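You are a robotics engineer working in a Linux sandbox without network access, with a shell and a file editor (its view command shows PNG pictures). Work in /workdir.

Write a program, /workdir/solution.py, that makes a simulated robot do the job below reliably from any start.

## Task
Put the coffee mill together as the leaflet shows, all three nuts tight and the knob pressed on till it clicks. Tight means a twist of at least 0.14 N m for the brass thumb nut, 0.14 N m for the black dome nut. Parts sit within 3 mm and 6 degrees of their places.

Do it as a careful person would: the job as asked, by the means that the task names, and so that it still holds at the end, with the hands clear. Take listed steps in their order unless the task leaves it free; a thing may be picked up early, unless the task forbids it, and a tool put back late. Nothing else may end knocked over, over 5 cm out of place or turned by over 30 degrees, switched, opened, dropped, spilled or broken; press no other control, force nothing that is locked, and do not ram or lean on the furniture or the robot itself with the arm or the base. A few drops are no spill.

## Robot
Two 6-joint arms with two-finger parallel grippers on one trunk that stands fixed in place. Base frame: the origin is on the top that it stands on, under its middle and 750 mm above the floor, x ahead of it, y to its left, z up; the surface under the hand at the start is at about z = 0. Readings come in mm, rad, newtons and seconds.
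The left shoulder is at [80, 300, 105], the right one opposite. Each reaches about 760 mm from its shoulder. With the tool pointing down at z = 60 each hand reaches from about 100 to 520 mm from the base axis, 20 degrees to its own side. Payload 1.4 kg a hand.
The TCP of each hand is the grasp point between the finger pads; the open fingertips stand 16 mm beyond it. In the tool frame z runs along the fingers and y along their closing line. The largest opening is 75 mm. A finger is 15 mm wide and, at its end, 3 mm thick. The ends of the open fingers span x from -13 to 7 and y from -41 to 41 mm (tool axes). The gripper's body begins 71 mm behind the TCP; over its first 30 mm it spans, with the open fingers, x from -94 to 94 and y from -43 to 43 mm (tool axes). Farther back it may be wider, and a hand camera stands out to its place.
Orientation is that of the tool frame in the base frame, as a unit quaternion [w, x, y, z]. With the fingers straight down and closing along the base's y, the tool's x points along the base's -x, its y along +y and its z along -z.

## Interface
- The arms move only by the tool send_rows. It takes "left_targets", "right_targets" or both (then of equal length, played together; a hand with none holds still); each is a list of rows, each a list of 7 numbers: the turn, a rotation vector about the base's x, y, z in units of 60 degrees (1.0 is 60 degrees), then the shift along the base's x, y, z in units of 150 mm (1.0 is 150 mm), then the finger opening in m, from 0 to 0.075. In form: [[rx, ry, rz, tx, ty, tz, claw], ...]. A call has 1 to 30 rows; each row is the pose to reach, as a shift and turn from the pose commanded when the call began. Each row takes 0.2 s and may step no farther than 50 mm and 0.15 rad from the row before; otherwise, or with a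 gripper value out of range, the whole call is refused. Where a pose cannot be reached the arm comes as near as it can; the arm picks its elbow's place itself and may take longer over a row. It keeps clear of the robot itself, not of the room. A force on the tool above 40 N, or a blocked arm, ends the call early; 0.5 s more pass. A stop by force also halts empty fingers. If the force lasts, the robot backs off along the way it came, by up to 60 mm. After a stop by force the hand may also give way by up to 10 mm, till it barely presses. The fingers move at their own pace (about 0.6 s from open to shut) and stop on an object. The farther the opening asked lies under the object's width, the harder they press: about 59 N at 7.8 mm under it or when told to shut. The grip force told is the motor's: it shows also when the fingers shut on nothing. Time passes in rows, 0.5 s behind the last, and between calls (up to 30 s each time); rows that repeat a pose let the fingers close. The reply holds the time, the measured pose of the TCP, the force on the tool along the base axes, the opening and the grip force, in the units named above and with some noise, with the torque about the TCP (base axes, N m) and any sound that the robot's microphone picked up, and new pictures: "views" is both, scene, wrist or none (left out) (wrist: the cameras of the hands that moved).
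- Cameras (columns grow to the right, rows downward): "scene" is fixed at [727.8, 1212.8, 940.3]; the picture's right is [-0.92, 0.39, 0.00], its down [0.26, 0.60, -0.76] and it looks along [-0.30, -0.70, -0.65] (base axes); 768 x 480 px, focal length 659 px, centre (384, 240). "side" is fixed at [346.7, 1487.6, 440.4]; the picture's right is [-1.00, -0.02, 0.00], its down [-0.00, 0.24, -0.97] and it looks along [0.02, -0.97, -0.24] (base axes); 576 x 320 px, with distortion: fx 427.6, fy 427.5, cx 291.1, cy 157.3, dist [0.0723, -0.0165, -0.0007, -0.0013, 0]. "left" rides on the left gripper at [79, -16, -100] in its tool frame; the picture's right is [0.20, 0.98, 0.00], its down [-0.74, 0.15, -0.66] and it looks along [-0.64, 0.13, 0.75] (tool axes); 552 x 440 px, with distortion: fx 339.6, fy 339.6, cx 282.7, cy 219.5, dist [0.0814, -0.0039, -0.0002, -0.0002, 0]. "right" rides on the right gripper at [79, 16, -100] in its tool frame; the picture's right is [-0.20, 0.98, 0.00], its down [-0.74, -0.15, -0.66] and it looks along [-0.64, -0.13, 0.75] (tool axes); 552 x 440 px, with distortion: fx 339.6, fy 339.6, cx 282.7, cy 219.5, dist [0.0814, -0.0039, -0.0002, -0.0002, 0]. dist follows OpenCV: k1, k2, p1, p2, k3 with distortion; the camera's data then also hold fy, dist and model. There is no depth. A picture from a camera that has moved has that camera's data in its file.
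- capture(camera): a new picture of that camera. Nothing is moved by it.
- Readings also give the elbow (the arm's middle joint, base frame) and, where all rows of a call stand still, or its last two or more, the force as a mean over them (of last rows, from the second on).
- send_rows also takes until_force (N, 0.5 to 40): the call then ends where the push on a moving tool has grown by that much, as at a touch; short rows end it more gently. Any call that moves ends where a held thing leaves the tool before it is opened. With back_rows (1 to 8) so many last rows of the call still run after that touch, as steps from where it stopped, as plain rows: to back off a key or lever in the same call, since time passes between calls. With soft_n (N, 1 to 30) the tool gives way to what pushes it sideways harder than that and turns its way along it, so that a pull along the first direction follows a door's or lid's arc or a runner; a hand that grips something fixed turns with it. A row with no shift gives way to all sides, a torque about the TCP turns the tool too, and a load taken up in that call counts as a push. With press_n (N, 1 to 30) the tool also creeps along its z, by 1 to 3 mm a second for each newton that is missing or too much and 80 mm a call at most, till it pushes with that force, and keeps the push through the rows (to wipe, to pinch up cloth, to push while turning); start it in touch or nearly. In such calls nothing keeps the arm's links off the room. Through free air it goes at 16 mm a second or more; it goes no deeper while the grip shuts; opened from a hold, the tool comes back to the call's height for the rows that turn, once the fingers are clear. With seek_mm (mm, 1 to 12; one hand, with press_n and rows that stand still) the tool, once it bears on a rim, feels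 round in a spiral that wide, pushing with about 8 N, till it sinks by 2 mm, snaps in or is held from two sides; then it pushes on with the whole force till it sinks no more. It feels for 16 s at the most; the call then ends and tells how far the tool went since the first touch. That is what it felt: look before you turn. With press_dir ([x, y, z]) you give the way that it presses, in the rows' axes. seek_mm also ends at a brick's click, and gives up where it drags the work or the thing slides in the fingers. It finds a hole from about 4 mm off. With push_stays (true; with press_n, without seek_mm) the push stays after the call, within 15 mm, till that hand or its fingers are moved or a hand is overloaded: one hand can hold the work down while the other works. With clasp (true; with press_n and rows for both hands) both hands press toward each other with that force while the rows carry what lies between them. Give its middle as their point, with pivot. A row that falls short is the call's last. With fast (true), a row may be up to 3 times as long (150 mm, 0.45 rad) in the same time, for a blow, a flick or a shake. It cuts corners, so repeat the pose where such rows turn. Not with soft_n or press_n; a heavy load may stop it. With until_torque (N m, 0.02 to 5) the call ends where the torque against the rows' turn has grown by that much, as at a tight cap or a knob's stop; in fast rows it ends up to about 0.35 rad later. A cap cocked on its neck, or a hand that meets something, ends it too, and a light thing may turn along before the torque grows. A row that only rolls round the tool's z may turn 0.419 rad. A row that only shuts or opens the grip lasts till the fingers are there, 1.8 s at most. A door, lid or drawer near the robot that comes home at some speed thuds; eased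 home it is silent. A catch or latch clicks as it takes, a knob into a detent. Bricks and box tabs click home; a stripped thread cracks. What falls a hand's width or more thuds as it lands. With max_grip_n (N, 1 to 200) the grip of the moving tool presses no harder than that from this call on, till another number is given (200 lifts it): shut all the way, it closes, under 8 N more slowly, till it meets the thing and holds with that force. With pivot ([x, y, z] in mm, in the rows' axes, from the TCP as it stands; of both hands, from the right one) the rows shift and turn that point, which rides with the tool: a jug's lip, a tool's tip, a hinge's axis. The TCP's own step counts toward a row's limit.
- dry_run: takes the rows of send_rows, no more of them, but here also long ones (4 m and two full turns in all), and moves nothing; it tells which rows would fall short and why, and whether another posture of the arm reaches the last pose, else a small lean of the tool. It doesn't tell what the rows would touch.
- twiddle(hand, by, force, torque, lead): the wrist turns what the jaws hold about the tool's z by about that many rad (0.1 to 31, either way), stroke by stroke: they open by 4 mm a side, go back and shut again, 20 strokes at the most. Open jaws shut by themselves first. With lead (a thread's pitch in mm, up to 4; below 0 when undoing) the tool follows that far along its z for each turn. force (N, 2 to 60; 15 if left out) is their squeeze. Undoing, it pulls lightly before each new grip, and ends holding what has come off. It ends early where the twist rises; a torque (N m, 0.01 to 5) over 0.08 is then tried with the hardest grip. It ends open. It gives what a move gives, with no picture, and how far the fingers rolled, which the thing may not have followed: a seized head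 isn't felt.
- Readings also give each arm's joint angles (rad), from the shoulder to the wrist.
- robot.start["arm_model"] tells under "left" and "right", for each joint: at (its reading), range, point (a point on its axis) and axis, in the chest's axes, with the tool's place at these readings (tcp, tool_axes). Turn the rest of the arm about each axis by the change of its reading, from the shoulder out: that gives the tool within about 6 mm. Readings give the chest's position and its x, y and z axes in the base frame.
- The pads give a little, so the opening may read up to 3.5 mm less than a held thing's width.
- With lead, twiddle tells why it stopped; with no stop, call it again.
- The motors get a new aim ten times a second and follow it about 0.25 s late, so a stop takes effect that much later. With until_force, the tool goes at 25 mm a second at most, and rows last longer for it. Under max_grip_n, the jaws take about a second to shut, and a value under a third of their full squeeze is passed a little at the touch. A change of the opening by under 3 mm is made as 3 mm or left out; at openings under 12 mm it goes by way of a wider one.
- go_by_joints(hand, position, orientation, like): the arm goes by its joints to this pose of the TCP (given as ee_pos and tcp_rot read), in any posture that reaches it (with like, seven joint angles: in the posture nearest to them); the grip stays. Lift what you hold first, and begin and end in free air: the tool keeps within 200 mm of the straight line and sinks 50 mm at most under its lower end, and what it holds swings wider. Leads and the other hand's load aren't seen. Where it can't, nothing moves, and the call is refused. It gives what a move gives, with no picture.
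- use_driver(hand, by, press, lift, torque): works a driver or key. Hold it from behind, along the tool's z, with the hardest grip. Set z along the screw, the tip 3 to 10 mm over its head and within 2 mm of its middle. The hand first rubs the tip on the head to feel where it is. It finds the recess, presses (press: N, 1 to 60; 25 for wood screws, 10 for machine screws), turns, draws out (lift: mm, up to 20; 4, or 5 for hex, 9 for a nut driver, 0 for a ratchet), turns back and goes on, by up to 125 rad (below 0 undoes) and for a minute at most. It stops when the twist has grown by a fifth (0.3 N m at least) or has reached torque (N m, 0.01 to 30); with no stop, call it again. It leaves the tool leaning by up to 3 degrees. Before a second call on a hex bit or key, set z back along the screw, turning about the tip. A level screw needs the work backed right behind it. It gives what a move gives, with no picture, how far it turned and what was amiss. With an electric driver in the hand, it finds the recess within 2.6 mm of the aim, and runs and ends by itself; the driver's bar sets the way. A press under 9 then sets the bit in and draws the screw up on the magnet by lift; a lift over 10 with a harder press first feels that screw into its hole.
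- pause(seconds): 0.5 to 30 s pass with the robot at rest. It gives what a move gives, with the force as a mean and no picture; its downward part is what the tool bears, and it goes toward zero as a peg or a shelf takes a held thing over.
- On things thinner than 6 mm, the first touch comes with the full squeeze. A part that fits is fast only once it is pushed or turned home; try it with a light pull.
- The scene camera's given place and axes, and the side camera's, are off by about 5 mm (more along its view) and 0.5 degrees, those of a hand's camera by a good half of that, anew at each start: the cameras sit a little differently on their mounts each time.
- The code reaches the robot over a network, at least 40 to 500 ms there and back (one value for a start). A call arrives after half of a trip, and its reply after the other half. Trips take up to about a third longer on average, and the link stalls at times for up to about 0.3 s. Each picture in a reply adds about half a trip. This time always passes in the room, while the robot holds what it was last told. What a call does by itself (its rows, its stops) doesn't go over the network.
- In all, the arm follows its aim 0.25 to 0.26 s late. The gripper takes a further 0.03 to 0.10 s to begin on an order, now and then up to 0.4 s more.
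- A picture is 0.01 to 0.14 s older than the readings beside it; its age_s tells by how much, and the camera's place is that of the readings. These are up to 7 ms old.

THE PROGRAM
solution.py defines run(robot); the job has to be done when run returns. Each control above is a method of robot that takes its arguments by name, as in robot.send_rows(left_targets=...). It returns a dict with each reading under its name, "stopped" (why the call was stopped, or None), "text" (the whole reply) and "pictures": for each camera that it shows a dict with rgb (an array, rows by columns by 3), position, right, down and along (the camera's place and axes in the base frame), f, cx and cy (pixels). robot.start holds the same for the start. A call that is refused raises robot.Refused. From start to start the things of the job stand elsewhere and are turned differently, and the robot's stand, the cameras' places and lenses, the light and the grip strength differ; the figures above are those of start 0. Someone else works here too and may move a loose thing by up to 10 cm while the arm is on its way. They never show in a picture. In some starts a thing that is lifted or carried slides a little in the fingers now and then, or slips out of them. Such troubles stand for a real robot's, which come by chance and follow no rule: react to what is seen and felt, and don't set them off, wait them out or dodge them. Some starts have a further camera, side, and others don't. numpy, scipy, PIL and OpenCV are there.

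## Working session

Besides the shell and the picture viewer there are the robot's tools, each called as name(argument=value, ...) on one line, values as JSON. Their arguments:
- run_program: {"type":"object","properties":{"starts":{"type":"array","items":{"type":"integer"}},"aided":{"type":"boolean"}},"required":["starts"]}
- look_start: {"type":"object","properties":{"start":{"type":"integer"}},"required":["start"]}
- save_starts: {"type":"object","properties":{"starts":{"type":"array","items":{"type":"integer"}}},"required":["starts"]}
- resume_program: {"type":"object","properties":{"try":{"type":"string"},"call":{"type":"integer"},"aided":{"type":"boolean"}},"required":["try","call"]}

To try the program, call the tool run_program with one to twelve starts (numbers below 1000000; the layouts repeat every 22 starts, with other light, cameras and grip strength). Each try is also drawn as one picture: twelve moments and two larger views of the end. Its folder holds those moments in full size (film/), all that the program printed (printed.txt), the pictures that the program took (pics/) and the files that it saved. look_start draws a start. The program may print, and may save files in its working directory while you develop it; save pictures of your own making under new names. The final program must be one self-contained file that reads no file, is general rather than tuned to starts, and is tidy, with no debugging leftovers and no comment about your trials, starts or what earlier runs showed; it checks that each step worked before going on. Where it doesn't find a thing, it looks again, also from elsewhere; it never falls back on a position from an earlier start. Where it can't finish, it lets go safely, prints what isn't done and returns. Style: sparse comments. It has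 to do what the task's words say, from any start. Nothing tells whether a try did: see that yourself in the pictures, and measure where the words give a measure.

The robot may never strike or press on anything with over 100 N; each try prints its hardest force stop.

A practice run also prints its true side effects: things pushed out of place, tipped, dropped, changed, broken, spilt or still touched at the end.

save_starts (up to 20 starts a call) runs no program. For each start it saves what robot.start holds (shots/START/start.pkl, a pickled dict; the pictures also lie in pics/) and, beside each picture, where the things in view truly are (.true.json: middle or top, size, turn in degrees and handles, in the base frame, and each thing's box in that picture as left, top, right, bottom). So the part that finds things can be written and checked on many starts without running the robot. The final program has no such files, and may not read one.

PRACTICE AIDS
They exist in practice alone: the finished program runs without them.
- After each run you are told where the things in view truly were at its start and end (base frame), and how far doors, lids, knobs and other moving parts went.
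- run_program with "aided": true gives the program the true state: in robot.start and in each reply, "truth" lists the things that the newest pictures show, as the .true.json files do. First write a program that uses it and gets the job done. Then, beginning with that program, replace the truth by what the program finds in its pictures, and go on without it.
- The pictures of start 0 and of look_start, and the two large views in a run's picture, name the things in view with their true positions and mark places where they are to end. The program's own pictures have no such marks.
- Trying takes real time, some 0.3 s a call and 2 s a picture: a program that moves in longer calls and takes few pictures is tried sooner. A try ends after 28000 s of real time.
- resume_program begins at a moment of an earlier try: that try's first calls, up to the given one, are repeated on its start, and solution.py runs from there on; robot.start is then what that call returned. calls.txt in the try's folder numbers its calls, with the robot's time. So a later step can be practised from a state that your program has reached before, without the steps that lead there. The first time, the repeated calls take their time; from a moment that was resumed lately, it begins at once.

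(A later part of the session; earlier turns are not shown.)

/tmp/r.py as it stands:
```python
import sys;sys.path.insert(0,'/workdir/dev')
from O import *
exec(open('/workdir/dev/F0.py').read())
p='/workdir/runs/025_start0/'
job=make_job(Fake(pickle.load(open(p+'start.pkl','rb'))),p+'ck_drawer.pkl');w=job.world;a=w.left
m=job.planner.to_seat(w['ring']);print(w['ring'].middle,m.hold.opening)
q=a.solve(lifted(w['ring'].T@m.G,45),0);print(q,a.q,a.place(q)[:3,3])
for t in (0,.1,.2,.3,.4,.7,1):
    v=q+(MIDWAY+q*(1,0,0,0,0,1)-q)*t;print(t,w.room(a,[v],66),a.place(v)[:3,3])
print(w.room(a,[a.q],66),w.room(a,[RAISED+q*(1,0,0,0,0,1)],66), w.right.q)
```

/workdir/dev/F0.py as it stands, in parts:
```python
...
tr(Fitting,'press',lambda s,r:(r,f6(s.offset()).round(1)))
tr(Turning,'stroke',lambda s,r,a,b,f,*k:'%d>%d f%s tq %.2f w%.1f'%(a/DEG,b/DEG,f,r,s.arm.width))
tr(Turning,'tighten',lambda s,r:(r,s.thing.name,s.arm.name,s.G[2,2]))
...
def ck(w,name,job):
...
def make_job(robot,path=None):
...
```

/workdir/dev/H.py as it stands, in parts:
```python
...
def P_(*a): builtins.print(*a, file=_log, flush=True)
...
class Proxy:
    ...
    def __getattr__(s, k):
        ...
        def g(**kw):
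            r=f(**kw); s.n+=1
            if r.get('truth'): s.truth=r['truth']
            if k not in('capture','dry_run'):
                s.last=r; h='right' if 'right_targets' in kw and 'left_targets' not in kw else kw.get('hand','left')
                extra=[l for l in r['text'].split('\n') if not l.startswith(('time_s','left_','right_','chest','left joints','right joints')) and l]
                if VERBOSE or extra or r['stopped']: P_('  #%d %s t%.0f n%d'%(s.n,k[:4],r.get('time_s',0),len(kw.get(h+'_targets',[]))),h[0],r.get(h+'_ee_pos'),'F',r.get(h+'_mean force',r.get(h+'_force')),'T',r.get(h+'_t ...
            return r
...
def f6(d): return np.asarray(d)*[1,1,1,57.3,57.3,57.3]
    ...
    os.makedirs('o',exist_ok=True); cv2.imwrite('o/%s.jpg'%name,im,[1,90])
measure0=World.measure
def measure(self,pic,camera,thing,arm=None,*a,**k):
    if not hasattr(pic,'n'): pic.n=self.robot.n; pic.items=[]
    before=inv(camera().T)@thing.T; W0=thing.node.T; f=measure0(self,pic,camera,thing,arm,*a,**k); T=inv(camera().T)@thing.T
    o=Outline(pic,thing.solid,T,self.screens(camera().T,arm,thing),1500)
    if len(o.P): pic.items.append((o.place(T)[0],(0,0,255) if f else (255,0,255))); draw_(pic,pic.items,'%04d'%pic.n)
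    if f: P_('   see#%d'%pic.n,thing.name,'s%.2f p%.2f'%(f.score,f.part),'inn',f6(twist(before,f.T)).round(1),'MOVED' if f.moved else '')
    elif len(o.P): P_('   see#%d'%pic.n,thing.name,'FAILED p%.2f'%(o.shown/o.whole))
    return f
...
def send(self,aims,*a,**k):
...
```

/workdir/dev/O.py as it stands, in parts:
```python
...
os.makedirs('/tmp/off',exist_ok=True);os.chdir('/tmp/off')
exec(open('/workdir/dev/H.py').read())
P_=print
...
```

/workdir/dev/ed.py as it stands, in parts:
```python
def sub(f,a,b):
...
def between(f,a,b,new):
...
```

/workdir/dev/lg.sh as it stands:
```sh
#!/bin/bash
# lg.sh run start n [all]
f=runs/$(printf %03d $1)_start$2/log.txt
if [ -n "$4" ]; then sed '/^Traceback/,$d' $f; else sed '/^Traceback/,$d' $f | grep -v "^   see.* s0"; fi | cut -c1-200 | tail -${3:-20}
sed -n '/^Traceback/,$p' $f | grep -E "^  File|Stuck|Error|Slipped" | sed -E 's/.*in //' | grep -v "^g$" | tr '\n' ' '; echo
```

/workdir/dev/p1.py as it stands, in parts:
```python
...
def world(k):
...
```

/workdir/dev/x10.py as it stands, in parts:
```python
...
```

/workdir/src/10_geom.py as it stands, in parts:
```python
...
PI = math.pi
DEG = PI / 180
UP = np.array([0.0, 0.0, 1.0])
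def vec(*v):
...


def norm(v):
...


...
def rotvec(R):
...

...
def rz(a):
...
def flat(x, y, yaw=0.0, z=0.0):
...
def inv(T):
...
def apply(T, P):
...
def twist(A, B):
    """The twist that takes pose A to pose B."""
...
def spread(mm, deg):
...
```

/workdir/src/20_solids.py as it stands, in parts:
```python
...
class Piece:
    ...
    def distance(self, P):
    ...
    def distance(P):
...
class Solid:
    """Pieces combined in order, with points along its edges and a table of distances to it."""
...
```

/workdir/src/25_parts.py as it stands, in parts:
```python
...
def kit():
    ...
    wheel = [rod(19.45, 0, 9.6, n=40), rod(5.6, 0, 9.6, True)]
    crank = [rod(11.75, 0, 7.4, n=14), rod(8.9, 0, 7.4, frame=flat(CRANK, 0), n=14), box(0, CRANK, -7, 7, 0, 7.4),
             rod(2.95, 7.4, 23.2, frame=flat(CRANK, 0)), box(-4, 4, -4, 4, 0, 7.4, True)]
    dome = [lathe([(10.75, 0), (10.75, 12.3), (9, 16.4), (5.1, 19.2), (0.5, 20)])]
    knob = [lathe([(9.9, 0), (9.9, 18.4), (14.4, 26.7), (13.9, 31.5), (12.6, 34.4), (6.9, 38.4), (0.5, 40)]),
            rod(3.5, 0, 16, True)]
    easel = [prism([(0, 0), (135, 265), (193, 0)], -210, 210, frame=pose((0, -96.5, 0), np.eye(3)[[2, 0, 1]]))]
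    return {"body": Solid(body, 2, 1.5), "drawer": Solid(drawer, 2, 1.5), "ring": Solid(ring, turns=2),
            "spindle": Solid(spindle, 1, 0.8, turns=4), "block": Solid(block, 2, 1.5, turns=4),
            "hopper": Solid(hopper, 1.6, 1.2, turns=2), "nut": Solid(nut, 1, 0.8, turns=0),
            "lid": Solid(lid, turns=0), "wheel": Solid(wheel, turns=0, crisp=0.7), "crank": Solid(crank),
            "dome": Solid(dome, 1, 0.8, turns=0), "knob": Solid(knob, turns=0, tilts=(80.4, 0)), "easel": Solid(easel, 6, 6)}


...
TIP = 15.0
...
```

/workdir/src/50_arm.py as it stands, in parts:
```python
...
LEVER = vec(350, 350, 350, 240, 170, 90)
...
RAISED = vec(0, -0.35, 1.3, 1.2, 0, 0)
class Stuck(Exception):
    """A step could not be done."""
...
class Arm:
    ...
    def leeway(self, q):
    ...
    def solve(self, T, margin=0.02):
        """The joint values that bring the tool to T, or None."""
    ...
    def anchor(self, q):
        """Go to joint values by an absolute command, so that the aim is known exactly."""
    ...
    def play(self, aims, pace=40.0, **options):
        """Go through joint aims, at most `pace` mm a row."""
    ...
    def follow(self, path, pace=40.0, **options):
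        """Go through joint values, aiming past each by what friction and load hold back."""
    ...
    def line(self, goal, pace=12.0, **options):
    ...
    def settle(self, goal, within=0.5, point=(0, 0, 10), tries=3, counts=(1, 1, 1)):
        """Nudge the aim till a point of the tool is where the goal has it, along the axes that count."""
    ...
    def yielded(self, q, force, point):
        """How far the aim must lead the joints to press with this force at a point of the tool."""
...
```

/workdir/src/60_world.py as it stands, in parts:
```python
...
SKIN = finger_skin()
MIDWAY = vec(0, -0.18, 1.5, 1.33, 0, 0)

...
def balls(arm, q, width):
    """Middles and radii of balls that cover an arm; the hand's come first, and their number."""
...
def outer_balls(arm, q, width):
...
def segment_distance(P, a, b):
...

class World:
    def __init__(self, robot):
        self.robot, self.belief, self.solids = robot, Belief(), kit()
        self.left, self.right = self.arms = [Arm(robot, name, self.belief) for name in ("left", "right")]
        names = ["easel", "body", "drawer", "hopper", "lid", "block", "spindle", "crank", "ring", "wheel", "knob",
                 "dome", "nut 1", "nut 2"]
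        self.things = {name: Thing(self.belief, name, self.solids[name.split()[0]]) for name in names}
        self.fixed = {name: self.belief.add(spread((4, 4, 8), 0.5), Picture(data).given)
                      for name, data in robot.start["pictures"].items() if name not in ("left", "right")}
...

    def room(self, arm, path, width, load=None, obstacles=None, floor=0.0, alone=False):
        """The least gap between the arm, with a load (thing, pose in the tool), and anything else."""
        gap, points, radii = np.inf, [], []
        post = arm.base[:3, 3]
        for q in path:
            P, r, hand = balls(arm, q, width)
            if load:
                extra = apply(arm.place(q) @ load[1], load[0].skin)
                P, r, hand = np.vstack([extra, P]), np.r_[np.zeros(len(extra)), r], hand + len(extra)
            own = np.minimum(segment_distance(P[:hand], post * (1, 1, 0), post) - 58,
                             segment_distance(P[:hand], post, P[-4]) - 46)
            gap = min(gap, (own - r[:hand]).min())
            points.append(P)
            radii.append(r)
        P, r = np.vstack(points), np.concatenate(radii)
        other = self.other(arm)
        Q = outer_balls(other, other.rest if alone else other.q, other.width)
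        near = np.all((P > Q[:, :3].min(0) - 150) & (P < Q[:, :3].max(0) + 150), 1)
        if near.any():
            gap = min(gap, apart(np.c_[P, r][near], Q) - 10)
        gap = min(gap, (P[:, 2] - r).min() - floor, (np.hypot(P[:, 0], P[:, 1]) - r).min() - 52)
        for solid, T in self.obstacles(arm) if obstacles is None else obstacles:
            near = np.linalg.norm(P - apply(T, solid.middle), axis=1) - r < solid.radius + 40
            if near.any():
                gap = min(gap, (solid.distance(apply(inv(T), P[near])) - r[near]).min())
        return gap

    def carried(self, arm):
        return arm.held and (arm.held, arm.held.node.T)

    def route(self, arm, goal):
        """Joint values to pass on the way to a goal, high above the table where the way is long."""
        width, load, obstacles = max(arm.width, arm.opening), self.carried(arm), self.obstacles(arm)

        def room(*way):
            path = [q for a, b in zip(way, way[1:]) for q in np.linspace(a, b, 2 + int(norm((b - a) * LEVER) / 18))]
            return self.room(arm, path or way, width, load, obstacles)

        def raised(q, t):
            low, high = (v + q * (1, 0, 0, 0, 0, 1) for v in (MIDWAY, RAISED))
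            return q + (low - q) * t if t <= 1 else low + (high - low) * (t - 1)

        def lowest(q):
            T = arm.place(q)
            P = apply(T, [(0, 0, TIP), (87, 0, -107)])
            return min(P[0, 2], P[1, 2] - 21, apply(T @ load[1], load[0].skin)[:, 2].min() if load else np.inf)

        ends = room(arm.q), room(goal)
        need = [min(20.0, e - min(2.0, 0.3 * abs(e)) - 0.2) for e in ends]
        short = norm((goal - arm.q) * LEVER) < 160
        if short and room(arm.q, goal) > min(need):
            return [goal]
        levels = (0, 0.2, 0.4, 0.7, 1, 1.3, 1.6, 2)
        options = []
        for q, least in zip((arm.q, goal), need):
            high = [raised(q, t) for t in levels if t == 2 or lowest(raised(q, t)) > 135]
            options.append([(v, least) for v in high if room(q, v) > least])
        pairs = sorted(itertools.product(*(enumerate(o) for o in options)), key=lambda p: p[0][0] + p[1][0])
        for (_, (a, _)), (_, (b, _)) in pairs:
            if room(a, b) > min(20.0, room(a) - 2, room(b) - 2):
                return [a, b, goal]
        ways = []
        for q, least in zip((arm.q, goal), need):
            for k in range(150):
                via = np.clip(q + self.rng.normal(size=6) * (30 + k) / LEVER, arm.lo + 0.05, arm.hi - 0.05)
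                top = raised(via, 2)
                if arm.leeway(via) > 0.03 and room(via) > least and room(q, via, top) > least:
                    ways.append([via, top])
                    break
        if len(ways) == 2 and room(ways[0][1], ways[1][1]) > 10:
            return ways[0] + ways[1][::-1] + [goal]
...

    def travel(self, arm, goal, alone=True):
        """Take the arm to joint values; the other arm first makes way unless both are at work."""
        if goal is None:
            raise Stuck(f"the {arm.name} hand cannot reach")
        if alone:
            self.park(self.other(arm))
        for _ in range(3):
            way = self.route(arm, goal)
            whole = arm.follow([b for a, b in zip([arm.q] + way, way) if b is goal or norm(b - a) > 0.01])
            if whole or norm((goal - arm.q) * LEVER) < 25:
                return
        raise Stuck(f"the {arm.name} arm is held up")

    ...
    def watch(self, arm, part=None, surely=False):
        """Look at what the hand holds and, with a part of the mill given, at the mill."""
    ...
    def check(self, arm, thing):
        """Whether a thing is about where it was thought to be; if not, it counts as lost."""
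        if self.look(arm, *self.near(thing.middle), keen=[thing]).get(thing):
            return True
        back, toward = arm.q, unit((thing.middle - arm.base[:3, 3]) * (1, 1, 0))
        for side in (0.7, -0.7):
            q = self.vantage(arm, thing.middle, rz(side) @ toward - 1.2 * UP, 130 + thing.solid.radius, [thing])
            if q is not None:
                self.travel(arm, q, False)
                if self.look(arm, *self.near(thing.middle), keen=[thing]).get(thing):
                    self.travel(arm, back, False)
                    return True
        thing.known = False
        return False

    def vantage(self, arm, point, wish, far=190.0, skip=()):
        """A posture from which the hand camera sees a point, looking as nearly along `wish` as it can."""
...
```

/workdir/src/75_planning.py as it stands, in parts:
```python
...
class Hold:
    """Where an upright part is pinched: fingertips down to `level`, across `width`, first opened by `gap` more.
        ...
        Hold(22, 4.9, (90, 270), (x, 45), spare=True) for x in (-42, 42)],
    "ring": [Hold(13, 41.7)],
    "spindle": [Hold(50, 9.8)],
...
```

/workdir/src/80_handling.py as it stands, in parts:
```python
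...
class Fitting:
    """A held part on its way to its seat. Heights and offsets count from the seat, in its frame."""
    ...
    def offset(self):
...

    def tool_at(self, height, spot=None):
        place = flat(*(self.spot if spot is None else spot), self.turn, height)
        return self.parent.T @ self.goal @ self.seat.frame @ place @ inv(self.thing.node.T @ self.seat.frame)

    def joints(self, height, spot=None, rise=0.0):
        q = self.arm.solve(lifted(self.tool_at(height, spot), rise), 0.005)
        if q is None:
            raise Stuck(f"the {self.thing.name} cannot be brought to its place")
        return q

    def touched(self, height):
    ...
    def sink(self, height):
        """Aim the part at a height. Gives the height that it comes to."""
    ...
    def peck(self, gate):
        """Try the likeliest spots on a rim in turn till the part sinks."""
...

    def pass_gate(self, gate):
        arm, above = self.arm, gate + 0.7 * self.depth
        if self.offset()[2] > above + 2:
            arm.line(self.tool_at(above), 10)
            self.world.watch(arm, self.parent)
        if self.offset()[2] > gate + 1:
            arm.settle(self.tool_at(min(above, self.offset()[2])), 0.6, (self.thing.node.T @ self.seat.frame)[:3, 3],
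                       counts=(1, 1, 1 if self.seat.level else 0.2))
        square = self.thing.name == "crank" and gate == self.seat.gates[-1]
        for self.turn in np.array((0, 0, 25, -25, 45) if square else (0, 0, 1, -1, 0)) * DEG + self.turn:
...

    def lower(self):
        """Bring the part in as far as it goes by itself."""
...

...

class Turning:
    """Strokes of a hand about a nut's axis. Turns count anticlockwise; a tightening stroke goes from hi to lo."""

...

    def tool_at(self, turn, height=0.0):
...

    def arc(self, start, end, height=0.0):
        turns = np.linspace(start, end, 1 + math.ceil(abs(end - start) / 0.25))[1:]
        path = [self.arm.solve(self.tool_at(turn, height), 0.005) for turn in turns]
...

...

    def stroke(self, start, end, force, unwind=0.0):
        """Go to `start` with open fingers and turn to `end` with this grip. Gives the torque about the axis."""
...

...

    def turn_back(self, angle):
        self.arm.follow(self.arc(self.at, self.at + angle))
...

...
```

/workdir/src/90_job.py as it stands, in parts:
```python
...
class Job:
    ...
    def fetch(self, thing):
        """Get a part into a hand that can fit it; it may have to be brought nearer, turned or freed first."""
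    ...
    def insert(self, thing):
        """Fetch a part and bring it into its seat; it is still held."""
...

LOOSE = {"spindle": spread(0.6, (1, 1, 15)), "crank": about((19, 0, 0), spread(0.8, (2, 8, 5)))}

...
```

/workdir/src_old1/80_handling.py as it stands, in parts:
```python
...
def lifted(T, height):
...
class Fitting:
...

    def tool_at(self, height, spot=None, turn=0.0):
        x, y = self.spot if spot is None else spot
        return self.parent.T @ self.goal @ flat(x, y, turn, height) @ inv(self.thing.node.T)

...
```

```bash
cd /workdir && python - <<'E'
import sys;sys.path.insert(0,'dev')
from ed import *
between('src/60_world.py','    def room(self','    def carried','''    def rooms(self, arm, path, width, load=None, obstacles=None, floor=0.0, alone=False):
        """For each posture, the least gap between the arm, with a load (thing, pose in the tool), and anything else."""
        points, own, post = [], [], arm.base[:3, 3]
        for q in path:
            P, r, hand = balls(arm, q, width)
            if load:
                extra = apply(arm.place(q) @ load[1], load[0].skin)
                P, r, hand = np.vstack([extra, P]), np.r_[np.zeros(len(extra)), r], hand + len(extra)
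            own.append((np.minimum(segment_distance(P[:hand], post * (1, 1, 0), post) - 58,
                                   segment_distance(P[:hand], post, P[-4]) - 46) - r[:hand]).min())
            points.append(P)
        P, r = np.vstack(points), np.tile(r, len(path))
        gap = np.minimum(P[:, 2] - floor, np.hypot(P[:, 0], P[:, 1]) - MAST)
        other = self.other(arm)
        Q = outer_balls(other, other.rest if alone else other.q, other.width)
        near = np.all((P > Q[:, :3].min(0) - 150) & (P < Q[:, :3].max(0) + 150), 1)
        if near.any():
            gap[near] = np.minimum(gap[near], (cdist(P[near], Q[:, :3]) - Q[:, 3]).min(1) - 10)
        for solid, T in self.obstacles(arm) if obstacles is None else obstacles:
            near = np.linalg.norm(P - apply(T, solid.middle), axis=1) - r < solid.radius + 40
            if near.any():
                gap[near] = np.minimum(gap[near], solid.distance(apply(inv(T), P[near])))
        return np.minimum((gap - r).reshape(len(path), -1).min(1), own)

    def room(self, *arguments, **options):
        return self.rooms(*arguments, **options).min()

''')
between('src/60_world.py','    def route(self','    def travel','''    def route(self, arm, goal):
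        """Joint values to pass on the way to a goal, high above the table where the way is long."""
        width, load, obstacles = max(arm.width, arm.opening), self.carried(arm), self.obstacles(arm)
        ends = np.array([arm.q, goal])
        have = self.rooms(arm, ends, width, load, obstacles) - 1.5

        def free(a, b):
            path = np.linspace(a, b, 2 + int(norm((b - a) * LEVER) / 18))
            need = np.minimum((have + slope * cdist(path * LEVER, ends * LEVER)).min(1), most)
            return np.all(self.rooms(arm, path, width, load, obstacles) > need)

        def raised(q):
            low, high = (v + q * (1, 0, 0, 0, 0, 1) for v in (MIDWAY, RAISED))
            return [q + (low - q) * t for t in (0, 0.2, 0.4, 0.7)] + list(np.linspace(low, high, 4))

        def aloft(q):
            T = arm.place(q)
            P = apply(T, [(0, 0, TIP), (87, 0, -107)])
            return min(P[0, 2], P[1, 2] - 21, apply(T @ load[1], load[0].skin)[:, 2].min() if load else np.inf) > 135

        for slope, most in ((0.08, 20), (0.03, 12), (0, 5)):
            if norm((goal - arm.q) * LEVER) < 160 and free(arm.q, goal):
                return [goal]
            options = [[v for n, v in enumerate(raised(q)) if (n == 7 or aloft(v)) and free(q, v)] for q in ends]
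            for (_, a), (_, b) in sorted(itertools.product(*map(enumerate, options)), key=lambda p: p[0][0] + p[1][0]):
                if free(a, b):
                    return [a, b, goal]
            way = explore(arm, ends, free, self.rng)
            if way:
                return way
        raise Stuck(f"no free way for the {arm.name} arm")

''')
sub('src/60_world.py','class World:','''def explore(arm, ends, free, rng):
    """Grow random trees of postures from both ends till they meet. Gives the way after the first end, or None."""
    trees = [[(q, [q])] for q in ends]

    def grow(tree, goal, most):
        q, way = min(tree, key=lambda node: norm((node[0] - goal) * LEVER))
        new = q + (goal - q) * min(1.0, most / (norm((goal - q) * LEVER) + 1e-6))
        if arm.leeway(new) > min(0.02, arm.leeway(q)) and free(q, new):
            tree.append((new, way + [new]))
            return True
        return False

    for n in range(900):
        tree, other = trees[n % 2], trees[1 - n % 2]
        goal = RAISED + (ends[0] + (ends[1] - ends[0]) * rng.random()) * (1, 0, 0, 0, 0, 1)
        goal = (goal if n % 6 < 4 else ends[n % 2]) + rng.normal(size=6) * 130 / LEVER
        if grow(tree, goal, rng.uniform(30, 130)) and grow(other, tree[-1][0], np.inf):
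            way = trees[0][-1][1] + trees[1][-1][1][-2::-1]
            for k in range(len(way) - 2, 0, -1):
                if norm((way[k + 1] - way[k - 1]) * LEVER) < 260 and free(way[k - 1], way[k + 1]):
                    del way[k]
            return way[1:]
    return None


class World:''')
sub('src/60_world.py','MIDWAY = vec','MAST = 52.0\nMIDWAY = vec')
sub('src/60_world.py','''            whole = arm.follow([b for a, b in zip([arm.q] + way, way) if b is goal or norm(b - a) > 0.01])''',
'''            whole = arm.follow([b for a, b in zip([arm.q] + way, way[:-1]) if norm(b - a) > 0.01] + [goal])''')
sub('src/75_planning.py','[Hold(13, 41.7)]','[Hold(13, 41.7, [h + d for h in (0, 180) for d in range(-45, 46, 15)])]')
sub('src/25_parts.py','Solid(spindle, 1, 0.8, turns=4)','Solid(spindle, 1, 0.8, turns=4, crisp=0.8)')
sub('src/25_parts.py','Solid(nut, 1, 0.8, turns=0)','Solid(nut, 1, 0.8, turns=0, crisp=0.8)')
between('src/80_handling.py','    def stroke(self','    def turn_back','''    def stroke(self, start, end, force, pace=0.25, torque=None):
        """Go to `start` with open fingers and turn to `end` with this grip. False if the twist stopped the hand."""
        arm = self.arm
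        back = [arm.aim] + self.arc(self.at, start)
        arm.send(back + back[-1:] * 2, [self.opening] * (len(back) + 1) + [0], fast=True, max_grip_n=force)
        turn = self.arc(start, end, -1.0, pace)[:30]
        whole = arm.send(turn, fast=pace > 0.14, **({"until_torque": torque} if torque else {}))
        self.at = end + rotvec(arm.T[:3, :3] @ self.tool_at(end)[:3, :3].T)[2]
        return whole

    def tighten(self):
        """Run the nut down in a light grip, then turn it slowly in a firm one till the twist stops the hand twice."""
        span, stops = self.hi - self.lo, 0
        for _ in range(math.ceil(7 * 2 * PI / span)):
            if not self.stroke(self.hi, self.lo, 15, torque=0.1):
                break
        for _ in range(math.ceil(7 * 2 * PI / span)):
            stops = 0 if self.stroke(self.hi, self.lo, 200, 0.12, TWIST) else stops + 1
            if stops > 1 and self.hi - self.at < 70 * DEG:
                return True
        return False

''')
sub('src/80_handling.py','''    def arc(self, start, end, height=0.0):
        turns = np.linspace(start, end, 1 + math.ceil(abs(end - start) / 0.25))[1:]''','''    def arc(self, start, end, height=0.0, pace=0.25):
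        turns = np.linspace(start, end, 1 + math.ceil(abs(end - start) / pace))[1:]''')
sub('src/80_handling.py','class Turning:','TWIST = 0.2\n\n\nclass Turning:')
sub('src/80_handling.py','''    def pass_gate(self, gate):''','''    def rub(self, gate, turn=0.0):
        """Slide a part that is already caught on a stem to and fro across it, under a light push."""
        arm, point = self.arm, self.thing.node.T[:3, 3]
        first = self.world.rng.uniform(0, PI)
        for way in first + np.array([0, 1.9, 0.9, 2.6]):
            spot, rows = self.offset()[:2], []
            for push, twirl in zip((1, 1, 0, -0.4, -0.7, -1, -1, 0, 0.4, 0.7, 1, 0), (1, 1, 0, -1, -1, 0, 1, 1, 0, -1, -1, 0)):
                q = self.joints(gate - 0.5, spot, turn=twirl * turn)
                rows.append(q + arm.yielded(q, rz(way)[:, 0] * push * RUB - 2.0 * UP, point))
            arm.play(rows)
            if self.offset()[2] < gate - 1.6:
                self.spot = self.offset()[:2]
                return True
        return False

    def pass_gate(self, gate):''')
sub('src/80_handling.py','''    def tool_at(self, height, spot=None):
        place = flat(*(self.spot if spot is None else spot), self.turn, height)''','''    def tool_at(self, height, spot=None, turn=0.0):
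        place = flat(*(self.spot if spot is None else spot), self.turn + turn, height)''')
sub('src/80_handling.py','''    def joints(self, height, spot=None, rise=0.0):
        q = self.arm.solve(lifted(self.tool_at(height, spot), rise), 0.005)''','''    def joints(self, height, spot=None, rise=0.0, turn=0.0):
        q = self.arm.solve(lifted(self.tool_at(height, spot, turn), rise), 0.005)''')
sub('src/80_handling.py','SPOTS =','RUB = 3.0\nSPOTS =')
sub('dev/H.py',"measure0=World.measure","""LAST=[None]
locate0=locate
def locate(*a):
    LAST[0]=f=locate0(*a);return f
measure0=World.measure""")
sub('dev/H.py',"elif len(o.P): P_('   see#%d'%pic.n,thing.name,'FAILED p%.2f'%(o.shown/o.whole))","elif LAST[0]: P_('   see#%d'%pic.n,thing.name,'FAILED %.2f p%.2f'%(LAST[0].score,o.shown/o.whole),f6(twist(before,LAST[0].T)).round(1))")
sub('dev/F0.py',"'%d>%d f%s tq %.2f w%.1f'%(a/DEG,b/DEG,f,r,s.arm.width))","'%d>%d at %d f%s %s tq %.2f w%.1f'%(a/DEG,b/DEG,s.at/DEG,f,r,s.arm.torque[2],s.arm.width))\ntr(Fitting,'rub',lambda s,r,g,*a:(g,r,f6(s.offset()).round(1)))")
sub('dev/H.py',"extra=[l for l in r['text'].split('\\n') if not","extra=[l for l in r['text'].split('\\n') if l!=r['stopped'] and not")
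E
cat >> /tmp/r.py <<'E'
t0=time.time();way=w.route(a,q);print(time.time()-t0,np.array(way));print([round(w.room(a,np.linspace(x,y,20),66),1) for x,y in zip([a.q]+way,way)])
E
cd /tmp && OMP_NUM_THREADS=1 python r.py | tail -12
cd /workdir; cat > dev/x11.py <<'E'
def run(robot):
    job=make_job(robot,'/workdir/runs/025_start7/ck_wheel.pkl');w=job.world;t=w['crank']
    m=job.fetch(t);f=Fitting(w,m);a=m.arm
    w.travel(a,f.joints(29));w.watch(a,f.parent,True);f.pass_gate(21);w.watch(a,f.parent);ck(w,'over',job)
    rng=np.random.default_rng(0)
    for n in range(15):
        f.spot=vec(0,0);f.turn=0;f.sink(13);w.watch(a,f.parent)
        d=rng.uniform(0,7);f.spot=1.5*vec(math.cos(d),math.sin(d));f.turn=(0,8,-8,16,0)[n//3]*DEG
        f.sink(12);h=f.sink(4);t0=w.robot.last['time_s']
        if h<6: P_('TRIAL',n,'direct');continue
        if n%3==0:
            a.send([a.aim]*3,press_n=8,seek_mm=3,press_dir=[0,0,-1]);P_(w.robot.last['text'][-300:]);a.anchor(a.q);r=f.offset()[2]<6;k='seek'
        else: r=f.rub(8.6,(n%3-1)*10*DEG);k='rub%d'%(n%3-1)
        P_('TRIAL',n,k,'turn',f.turn/DEG,r,f6(f.offset()).round(1),'t %.0f'%(w.robot.last['time_s']-t0))
        if r:
            f.turn=0;f.spot=f.offset()[:2];f.sink(3)
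E
python dev/build.py dev/H.py dev/F0.py dev/x11.py
```

```text
0.2 -11.984913276117396 [ -2.53 117.69 110.83]
0.3 -17.364976388123054 [ -9.98 107.83 129.08]
0.4 -21.804227519178795 [-17.16  98.64 147.19]
0.7 -32.62954674952086 [-37.06  75.21 200.18]
1 -42.16002888346328 [-54.43  57.98 250.17]
4.255509853363037 -1.0585801447205512 [-0.51 -0.34  1.29  1.2   0.01  0.01]
0.680060863494873 [[-0.76  0.5   1.52  0.94 -0.03  0.11]
 [-1.5  -0.42  1.66  1.46  0.2   0.44]
 [-1.61 -0.61  1.75  1.34 -0.1   0.46]
 [-1.93 -0.61  2.27  1.13 -0.05  0.64]
 [-1.94 -0.49  2.37  0.99  0.17  0.78]]
[np.float64(4.3), np.float64(22.5), np.float64(28.7), np.float64(20.8), np.float64(1.6)]
```

resume_program(try="025_start7", call=411, aided=true)

```text
start 7: the program ran to its end; ended at 1066 s after 126 calls; force stops 0; side effects: mill crank is still touched; picture: runs/026_start7/film.png
truly, at the start (base frame, mm): coffee mill body middle [295.0, 343.0, 47.0], turned 75.0 degrees; grounds drawer middle [126.0, 547.0, 21.0], turned -57.0 degrees; ring burr middle [307.0, 132.0, 11.0], turned -87.0 degrees; burr spindle middle [130.0, 155.0, 63.0], turned -102.0 degrees; copper hopper middle [95.0, 775.0, 23.0], turned 45.0 degrees; hopper lid middle [198.0, -95.0, 7.0], turned -35.0 degrees; grind wheel middle [168.0, 31.0, 5.0], turned 66.0 degrees; steel crank middle [369.0, 10.0, 12.0], turned -161.0 degrees; brass thumb nut middle [343.0, 512.0, 8.0], turned -96.0 degrees; brass thumb nut middle [297.0, 560.0, 8.0], turned -168.0 degrees; black dome nut middle [242.0, 138.0, 10.0], turned 58.0 degrees; crank knob middle [303.0, 789.0, 13.0], turned 74.0 degrees; leaflet middle [523.0, 281.0, 133.0], turned -94.0 degrees; ring shelf middle [341.0, -370.0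, 6.0], turned -90.0 degrees; wooden pillar middle [228.0, -380.0, 60.0], turned -90.0 degrees; wooden pillar middle [228.0, -430.0, 60.0], turned -90.0 degrees
truly, at the end (base frame, mm): coffee mill body middle [313.0, 273.0, 47.0], turned 165.0 degrees; grounds drawer middle [321.0, 300.0, 31.0], turned 165.0 degrees; ring burr middle [313.0, 274.0, 73.0], turned -15.0 degrees; burr spindle middle [314.0, 274.0, 111.0], turned -20.0 degrees; copper hopper middle [314.0, 274.0, 99.0], turned -15.0 degrees; hopper lid middle [315.0, 274.0, 129.0], turned 25.0 degrees; grind wheel middle [315.0, 274.0, 141.0], turned 132.0 degrees; steel crank middle [276.0, 288.0, 159.0], turned 160.0 degrees; brass thumb nut middle [251.0, 237.0, 89.0], turned -170.0 degrees; brass thumb nut middle [376.0, 310.0, 89.0], turned 136.0 degrees; black dome nut middle [242.0, 138.0, 10.0], turned 58.0 degrees; crank knob middle [303.0, 789.0, 13.0], turned 74.0 degrees; leaflet middle [523.0, 281.0, 133.0], turned -94.0 degrees; spindle block middle [130.0, 155.0, 7.0], turned -102.0 degrees; wooden pillar middle [228.0, -430.0, 60.0], turned -90.0 degrees; wooden pillar middle [228.0, -380.0, 60.0], turned -90.0 degrees
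```

```bash
cd /workdir && grep -E "TRIAL|rub|CK|seek|felt|went" runs/026_start7/log.txt | cut -c1-260 | head -70
```

```text
== CK over call 433 t 805.3 real 35
  #438 send t828 n3 l [316.2, 276.2, 168.1] F [-2.73, 0.33, 11.2] T [-0.01, -0.02, 0.04] w 22.7 58.9  the left tool went since the first touch: [-0.1, -0.1, 0.0]
the left tool went since the first touch: [-0.1, -0.1, 0.0]
TRIAL 0 seek turn 0.0 False [-0.5 -0.2  8.8 -1.2  1.3 -0.1] t 18
  rub (8.6, True, array([ 2.5, -0.3,  3.5,  0.4, -1.2,  0.1]))
TRIAL 1 rub0 turn 0.0 True [ 2.5 -0.3  3.5  0.4 -1.2  0.1] t 13
  rub (8.6, True, array([ 2.1,  1.4,  3.6,  0.4, -1.1, -0. ]))
TRIAL 2 rub1 turn 0.0 True [ 2.1  1.4  3.6  0.4 -1.1 -0. ] t 5
  #459 send t880 n3 l [315.8, 277.4, 167.7] F [-2.32, 0.22, 11.0] T [-0.06, -0.09, -0.06] w 22.7 59.0  the left tool went since the first touch: [0.1, 0.3, 0.0]
the left tool went since the first touch: [0.1, 0.3, 0.0]
TRIAL 3 seek turn 8.0 False [-0.5 -0.3  9.2  0.2  3.3  8.4] t 18
  rub (8.6, True, array([ 1.7,  0.4,  4.2,  0.1, -0.7,  8. ]))
TRIAL 4 rub0 turn 8.0 True [ 1.7  0.4  4.2  0.1 -0.7  8. ] t 10
  rub (8.6, True, array([ 1.3,  1.4,  3.2, -0. , -0.8,  8.1]))
TRIAL 5 rub1 turn 8.0 True [ 1.3  1.4  3.2 -0.  -0.8  8.1] t 5
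  #479 send t930 n3 l [316.5, 277.9, 167.8] F [-2.56, 0.67, 11.13] T [-0.1, -0.1, 0.04] w 22.7 58.8  the left tool went since the first touch: [0.2, 0.3, -0.1]
the left tool went since the first touch: [0.2, 0.3, -0.1]
TRIAL 6 seek turn -8.0 False [-1.4 -1.1  9.   0.   1.7 -8.3] t 18
  rub (8.6, False, array([ 0.1,  1. ,  8.4,  0.1, -0. , -8. ]))
TRIAL 7 rub0 turn -8.0 False [ 0.1  1.   8.4  0.1 -0.  -8. ] t 13
  rub (8.6, True, array([ 1. ,  1.7,  3.7,  0. , -0.8, -8.1]))
TRIAL 8 rub1 turn -8.0 True [ 1.   1.7  3.7  0.  -0.8 -8.1] t 14
  #501 send t991 n3 l [315.1, 276.9, 167.9] F [-2.92, 0.11, 11.13] T [-0.03, 0.05, -0.02] w 22.7 58.9  the left tool went since the first touch: [0.1, 0.2, -0.1]
the left tool went since the first touch: [0.1, 0.2, -0.1]
TRIAL 9 seek turn 16.0 False [ 0.1 -0.2  8.7  0.1  1.5 16. ] t 18
  rub (8.6, False, array([-0.7,  0.5,  8.3, -0.2, -0.2, 16. ]))
TRIAL 10 rub0 turn 16.0 False [-0.7  0.5  8.3 -0.2 -0.2 16. ] t 13
  rub (8.6, True, array([ 0.3,  0.7,  4.7, -0.1, -0.6, 16. ]))
TRIAL 11 rub1 turn 16.0 True [ 0.3  0.7  4.7 -0.1 -0.6 16. ] t 19
  #524 send t1049 n3 l [313.8, 277.9, 160.1] F [-1.36, 0.26, 10.5] T [-0.03, -0.02, -0.02] w 22.7 58.8 stopped in row 3 (left hand): it sank and bears again, or is held from two sides; the commanded pose is now the measured one the left tool went since the fir
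TRIAL 12 seek turn 0.0 True [-0.1  0.2  1.  -0.8  2.4  0.2] t 10
  rub (8.6, True, array([ 0.9,  1.1,  3.9,  0.1, -1.1,  0.1]))
TRIAL 13 rub0 turn 0.0 True [ 0.9  1.1  3.9  0.1 -1.1  0.1] t 3
TRIAL 14 direct
```

```bash
cd /workdir
python - <<'E'
import sys;sys.path.insert(0,'dev')
from ed import *
between('src/80_handling.py','    def rub(self','    def lower','''    def rub(self, gate):
        """Slide and twirl a part that is already caught on the spindle to and fro, under a light push."""
        arm, point = self.arm, self.thing.node.T[:3, 3]
        twirl = (11 if self.thing.name == "crank" else 3) * DEG
        for way in self.world.rng.uniform(0, PI) + vec(0, 1.9, 0.9, 2.6, 1.4):
            spot, rows = self.offset()[:2], []
            for push, turn in zip((1, 1, 0, -0.4, -0.7, -1, -1, 0, 0.4, 0.7, 1, 0), (1, 1, 0, -1, -1, 0) * 2):
                q = self.joints(gate - 0.3, spot, turn=turn * twirl)
                rows.append(q + arm.yielded(q, 3 * push * rz(way)[:, 0] - 2 * UP, point))
            arm.play(rows)
            if self.offset()[2] < gate - 1.6:
                self.spot = self.offset()[:2] / 2
                return True
        return False

    def pass_gate(self, gate):
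        arm, above = self.arm, gate + 0.7 * self.depth
        caught = self.seat.parent == "spindle" and gate < self.seat.gates[0]
        if self.offset()[2] > above + 2:
            arm.line(self.tool_at(above), 10)
            self.world.watch(arm, self.parent)
        if self.offset()[2] > gate + 1:
            arm.settle(self.tool_at(min(above, self.offset()[2])), 0.6, (self.thing.node.T @ self.seat.frame)[:3, 3],
                       counts=(1, 1, 1 if self.seat.level else 0.2))
        square = caught and self.thing.name == "crank"
        for self.turn in vec(*(0, 25, -25, 0, 45) if square else (0, 0, 1, -1, 0)) * DEG + self.turn:
            if self.sink(gate - self.depth) < gate - 0.45 * self.depth:
                return True
            self.world.watch(arm, self.parent)
            if self.offset()[2] < gate - 0.7 * self.depth:
                return True
            if abs(self.offset()[2] - gate) < 3:
                self.touched(gate)
            if caught and self.rub(gate) or not square and self.peck(gate):
                return True
            self.doubt *= 1.35
            arm.follow([self.joints(above, self.offset()[:2])])
            self.world.watch(arm, self.parent)
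        return False

''')
sub('src/80_handling.py','RUB = 3.0\n','')
sub('src/90_job.py','"spindle": spread(0.6, (1, 1, 15))','"spindle": spread(0.3, (0.3, 0.3, 12))')
sub('src/60_world.py','''            q = self.vantage(arm, thing.middle, rz(side) @ toward - 1.2 * UP, 130 + thing.solid.radius, [thing])
            if q is not None:
                self.travel(arm, q, False)
''','''            q = self.vantage(arm, thing.middle, rz(side) @ toward - 1.2 * UP, 130 + thing.solid.radius, [thing])
            if q is not None:
                self.travel(arm, q, False)
''')
E
python dev/build.py dev/H.py dev/F0.py dev/x10.py; cat dev/d1.py dev/x8.py
```

```text
from O import *
def survey(k): return pickle.load(open('/workdir/runs/023_start%d/survey.pkl'%k,'rb'))
GX,GY=np.meshgrid(np.arange(120,560,12),np.arange(-100,620,12));ZONE=np.c_[GX.ravel(),GY.ravel(),0*GX.ravel()]
def hues(pic):
    t=cv2.GaussianBlur(pic.tone,(0,0),1.0);return t[...,1]-(t[...,0]+t[...,2])/2,t[...,0]-t[...,2],t.mean(2)
if __name__=='__main__':
    ims=[]
    for k in range(110,122):
        p=Picture(survey(k)[-1][3]);g,wm,l=hues(p);uv=p.project(apply(inv(p.given),ZONE));uv=uv[p.within(uv)].astype(int);s=np.c_[g[uv[:,1],uv[:,0]],wm[uv[:,1],uv[:,0]],l[uv[:,1],uv[:,0]]]
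        g0=np.median(s[:,0]);t=s[abs(s[:,0]-g0)<.05];print(k,np.percentile(t,(2,50,98),axis=0).T.ravel())
        fg=np.clip(np.maximum(abs(g-g0)/.1,(wm-np.percentile(t[:,1],85))/.3),0,1)
        if k in (111,112,114,115,117,121): ims+=[p.rgb[:,:,::-1],np.repeat((fg*255).astype('uint8')[...,None],3,2)]
    mont(ims,'/workdir/view/a.png',4,480,300)
NEAR=vec(0,-.8,2.1,1.38,-.34,1.9);MID=vec(0,-.6,1.92,1.38,-.71,1.9);FAR=vec(0,.15,1.64,1.21,-1,1.85)
def run(robot):
    w=fresh(robot);seed(w,layout_of(robot));out=[]
    if not w['easel'].known: P_('no easel')
    for a in w.arms:
        a.anchor(a.q);a.follow([a.q+vec(0,-.25,-.15,0,0,0)*.6,RAISED+a.q*(1,0,0,0,0,0)])
    for a,views in ((w.left,[(NEAR,-55),(NEAR,10),(NEAR,75),(NEAR,135),(FAR,135),(FAR,100),(FAR,65),(FAR,30),(FAR,-5),(MID,10)]),(w.right,[(NEAR,55),(NEAR,-5),(MID,-15)])):
        for P,az in views:
            q=P*(1,1,1,1,a.side,a.side)+vec(az*DEG,0,0,0,0,0)
            if w.room(a,list(np.linspace(a.q,q,20)),75)<10: P_('skip',a.name,az,w.room(a,list(np.linspace(a.q,q,20)),75));continue
            a.follow([q]);d=w.robot.capture(camera=a.name)['pictures'][a.name];out.append((a.name,a.q,a.width,d,w.robot.truth))
        if a is w.left: a.follow([RAISED+vec(.5,0,0,0,0,0)])
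    a.follow([RAISED+vec(-.5,0,0,0,0,0)]);d=w.robot.capture(camera='scene')['pictures']['scene'];out.append(('scene',(w.left.q,w.right.q),0,d,w.robot.truth))
    pickle.dump(out,open('survey.pkl','wb'))
```

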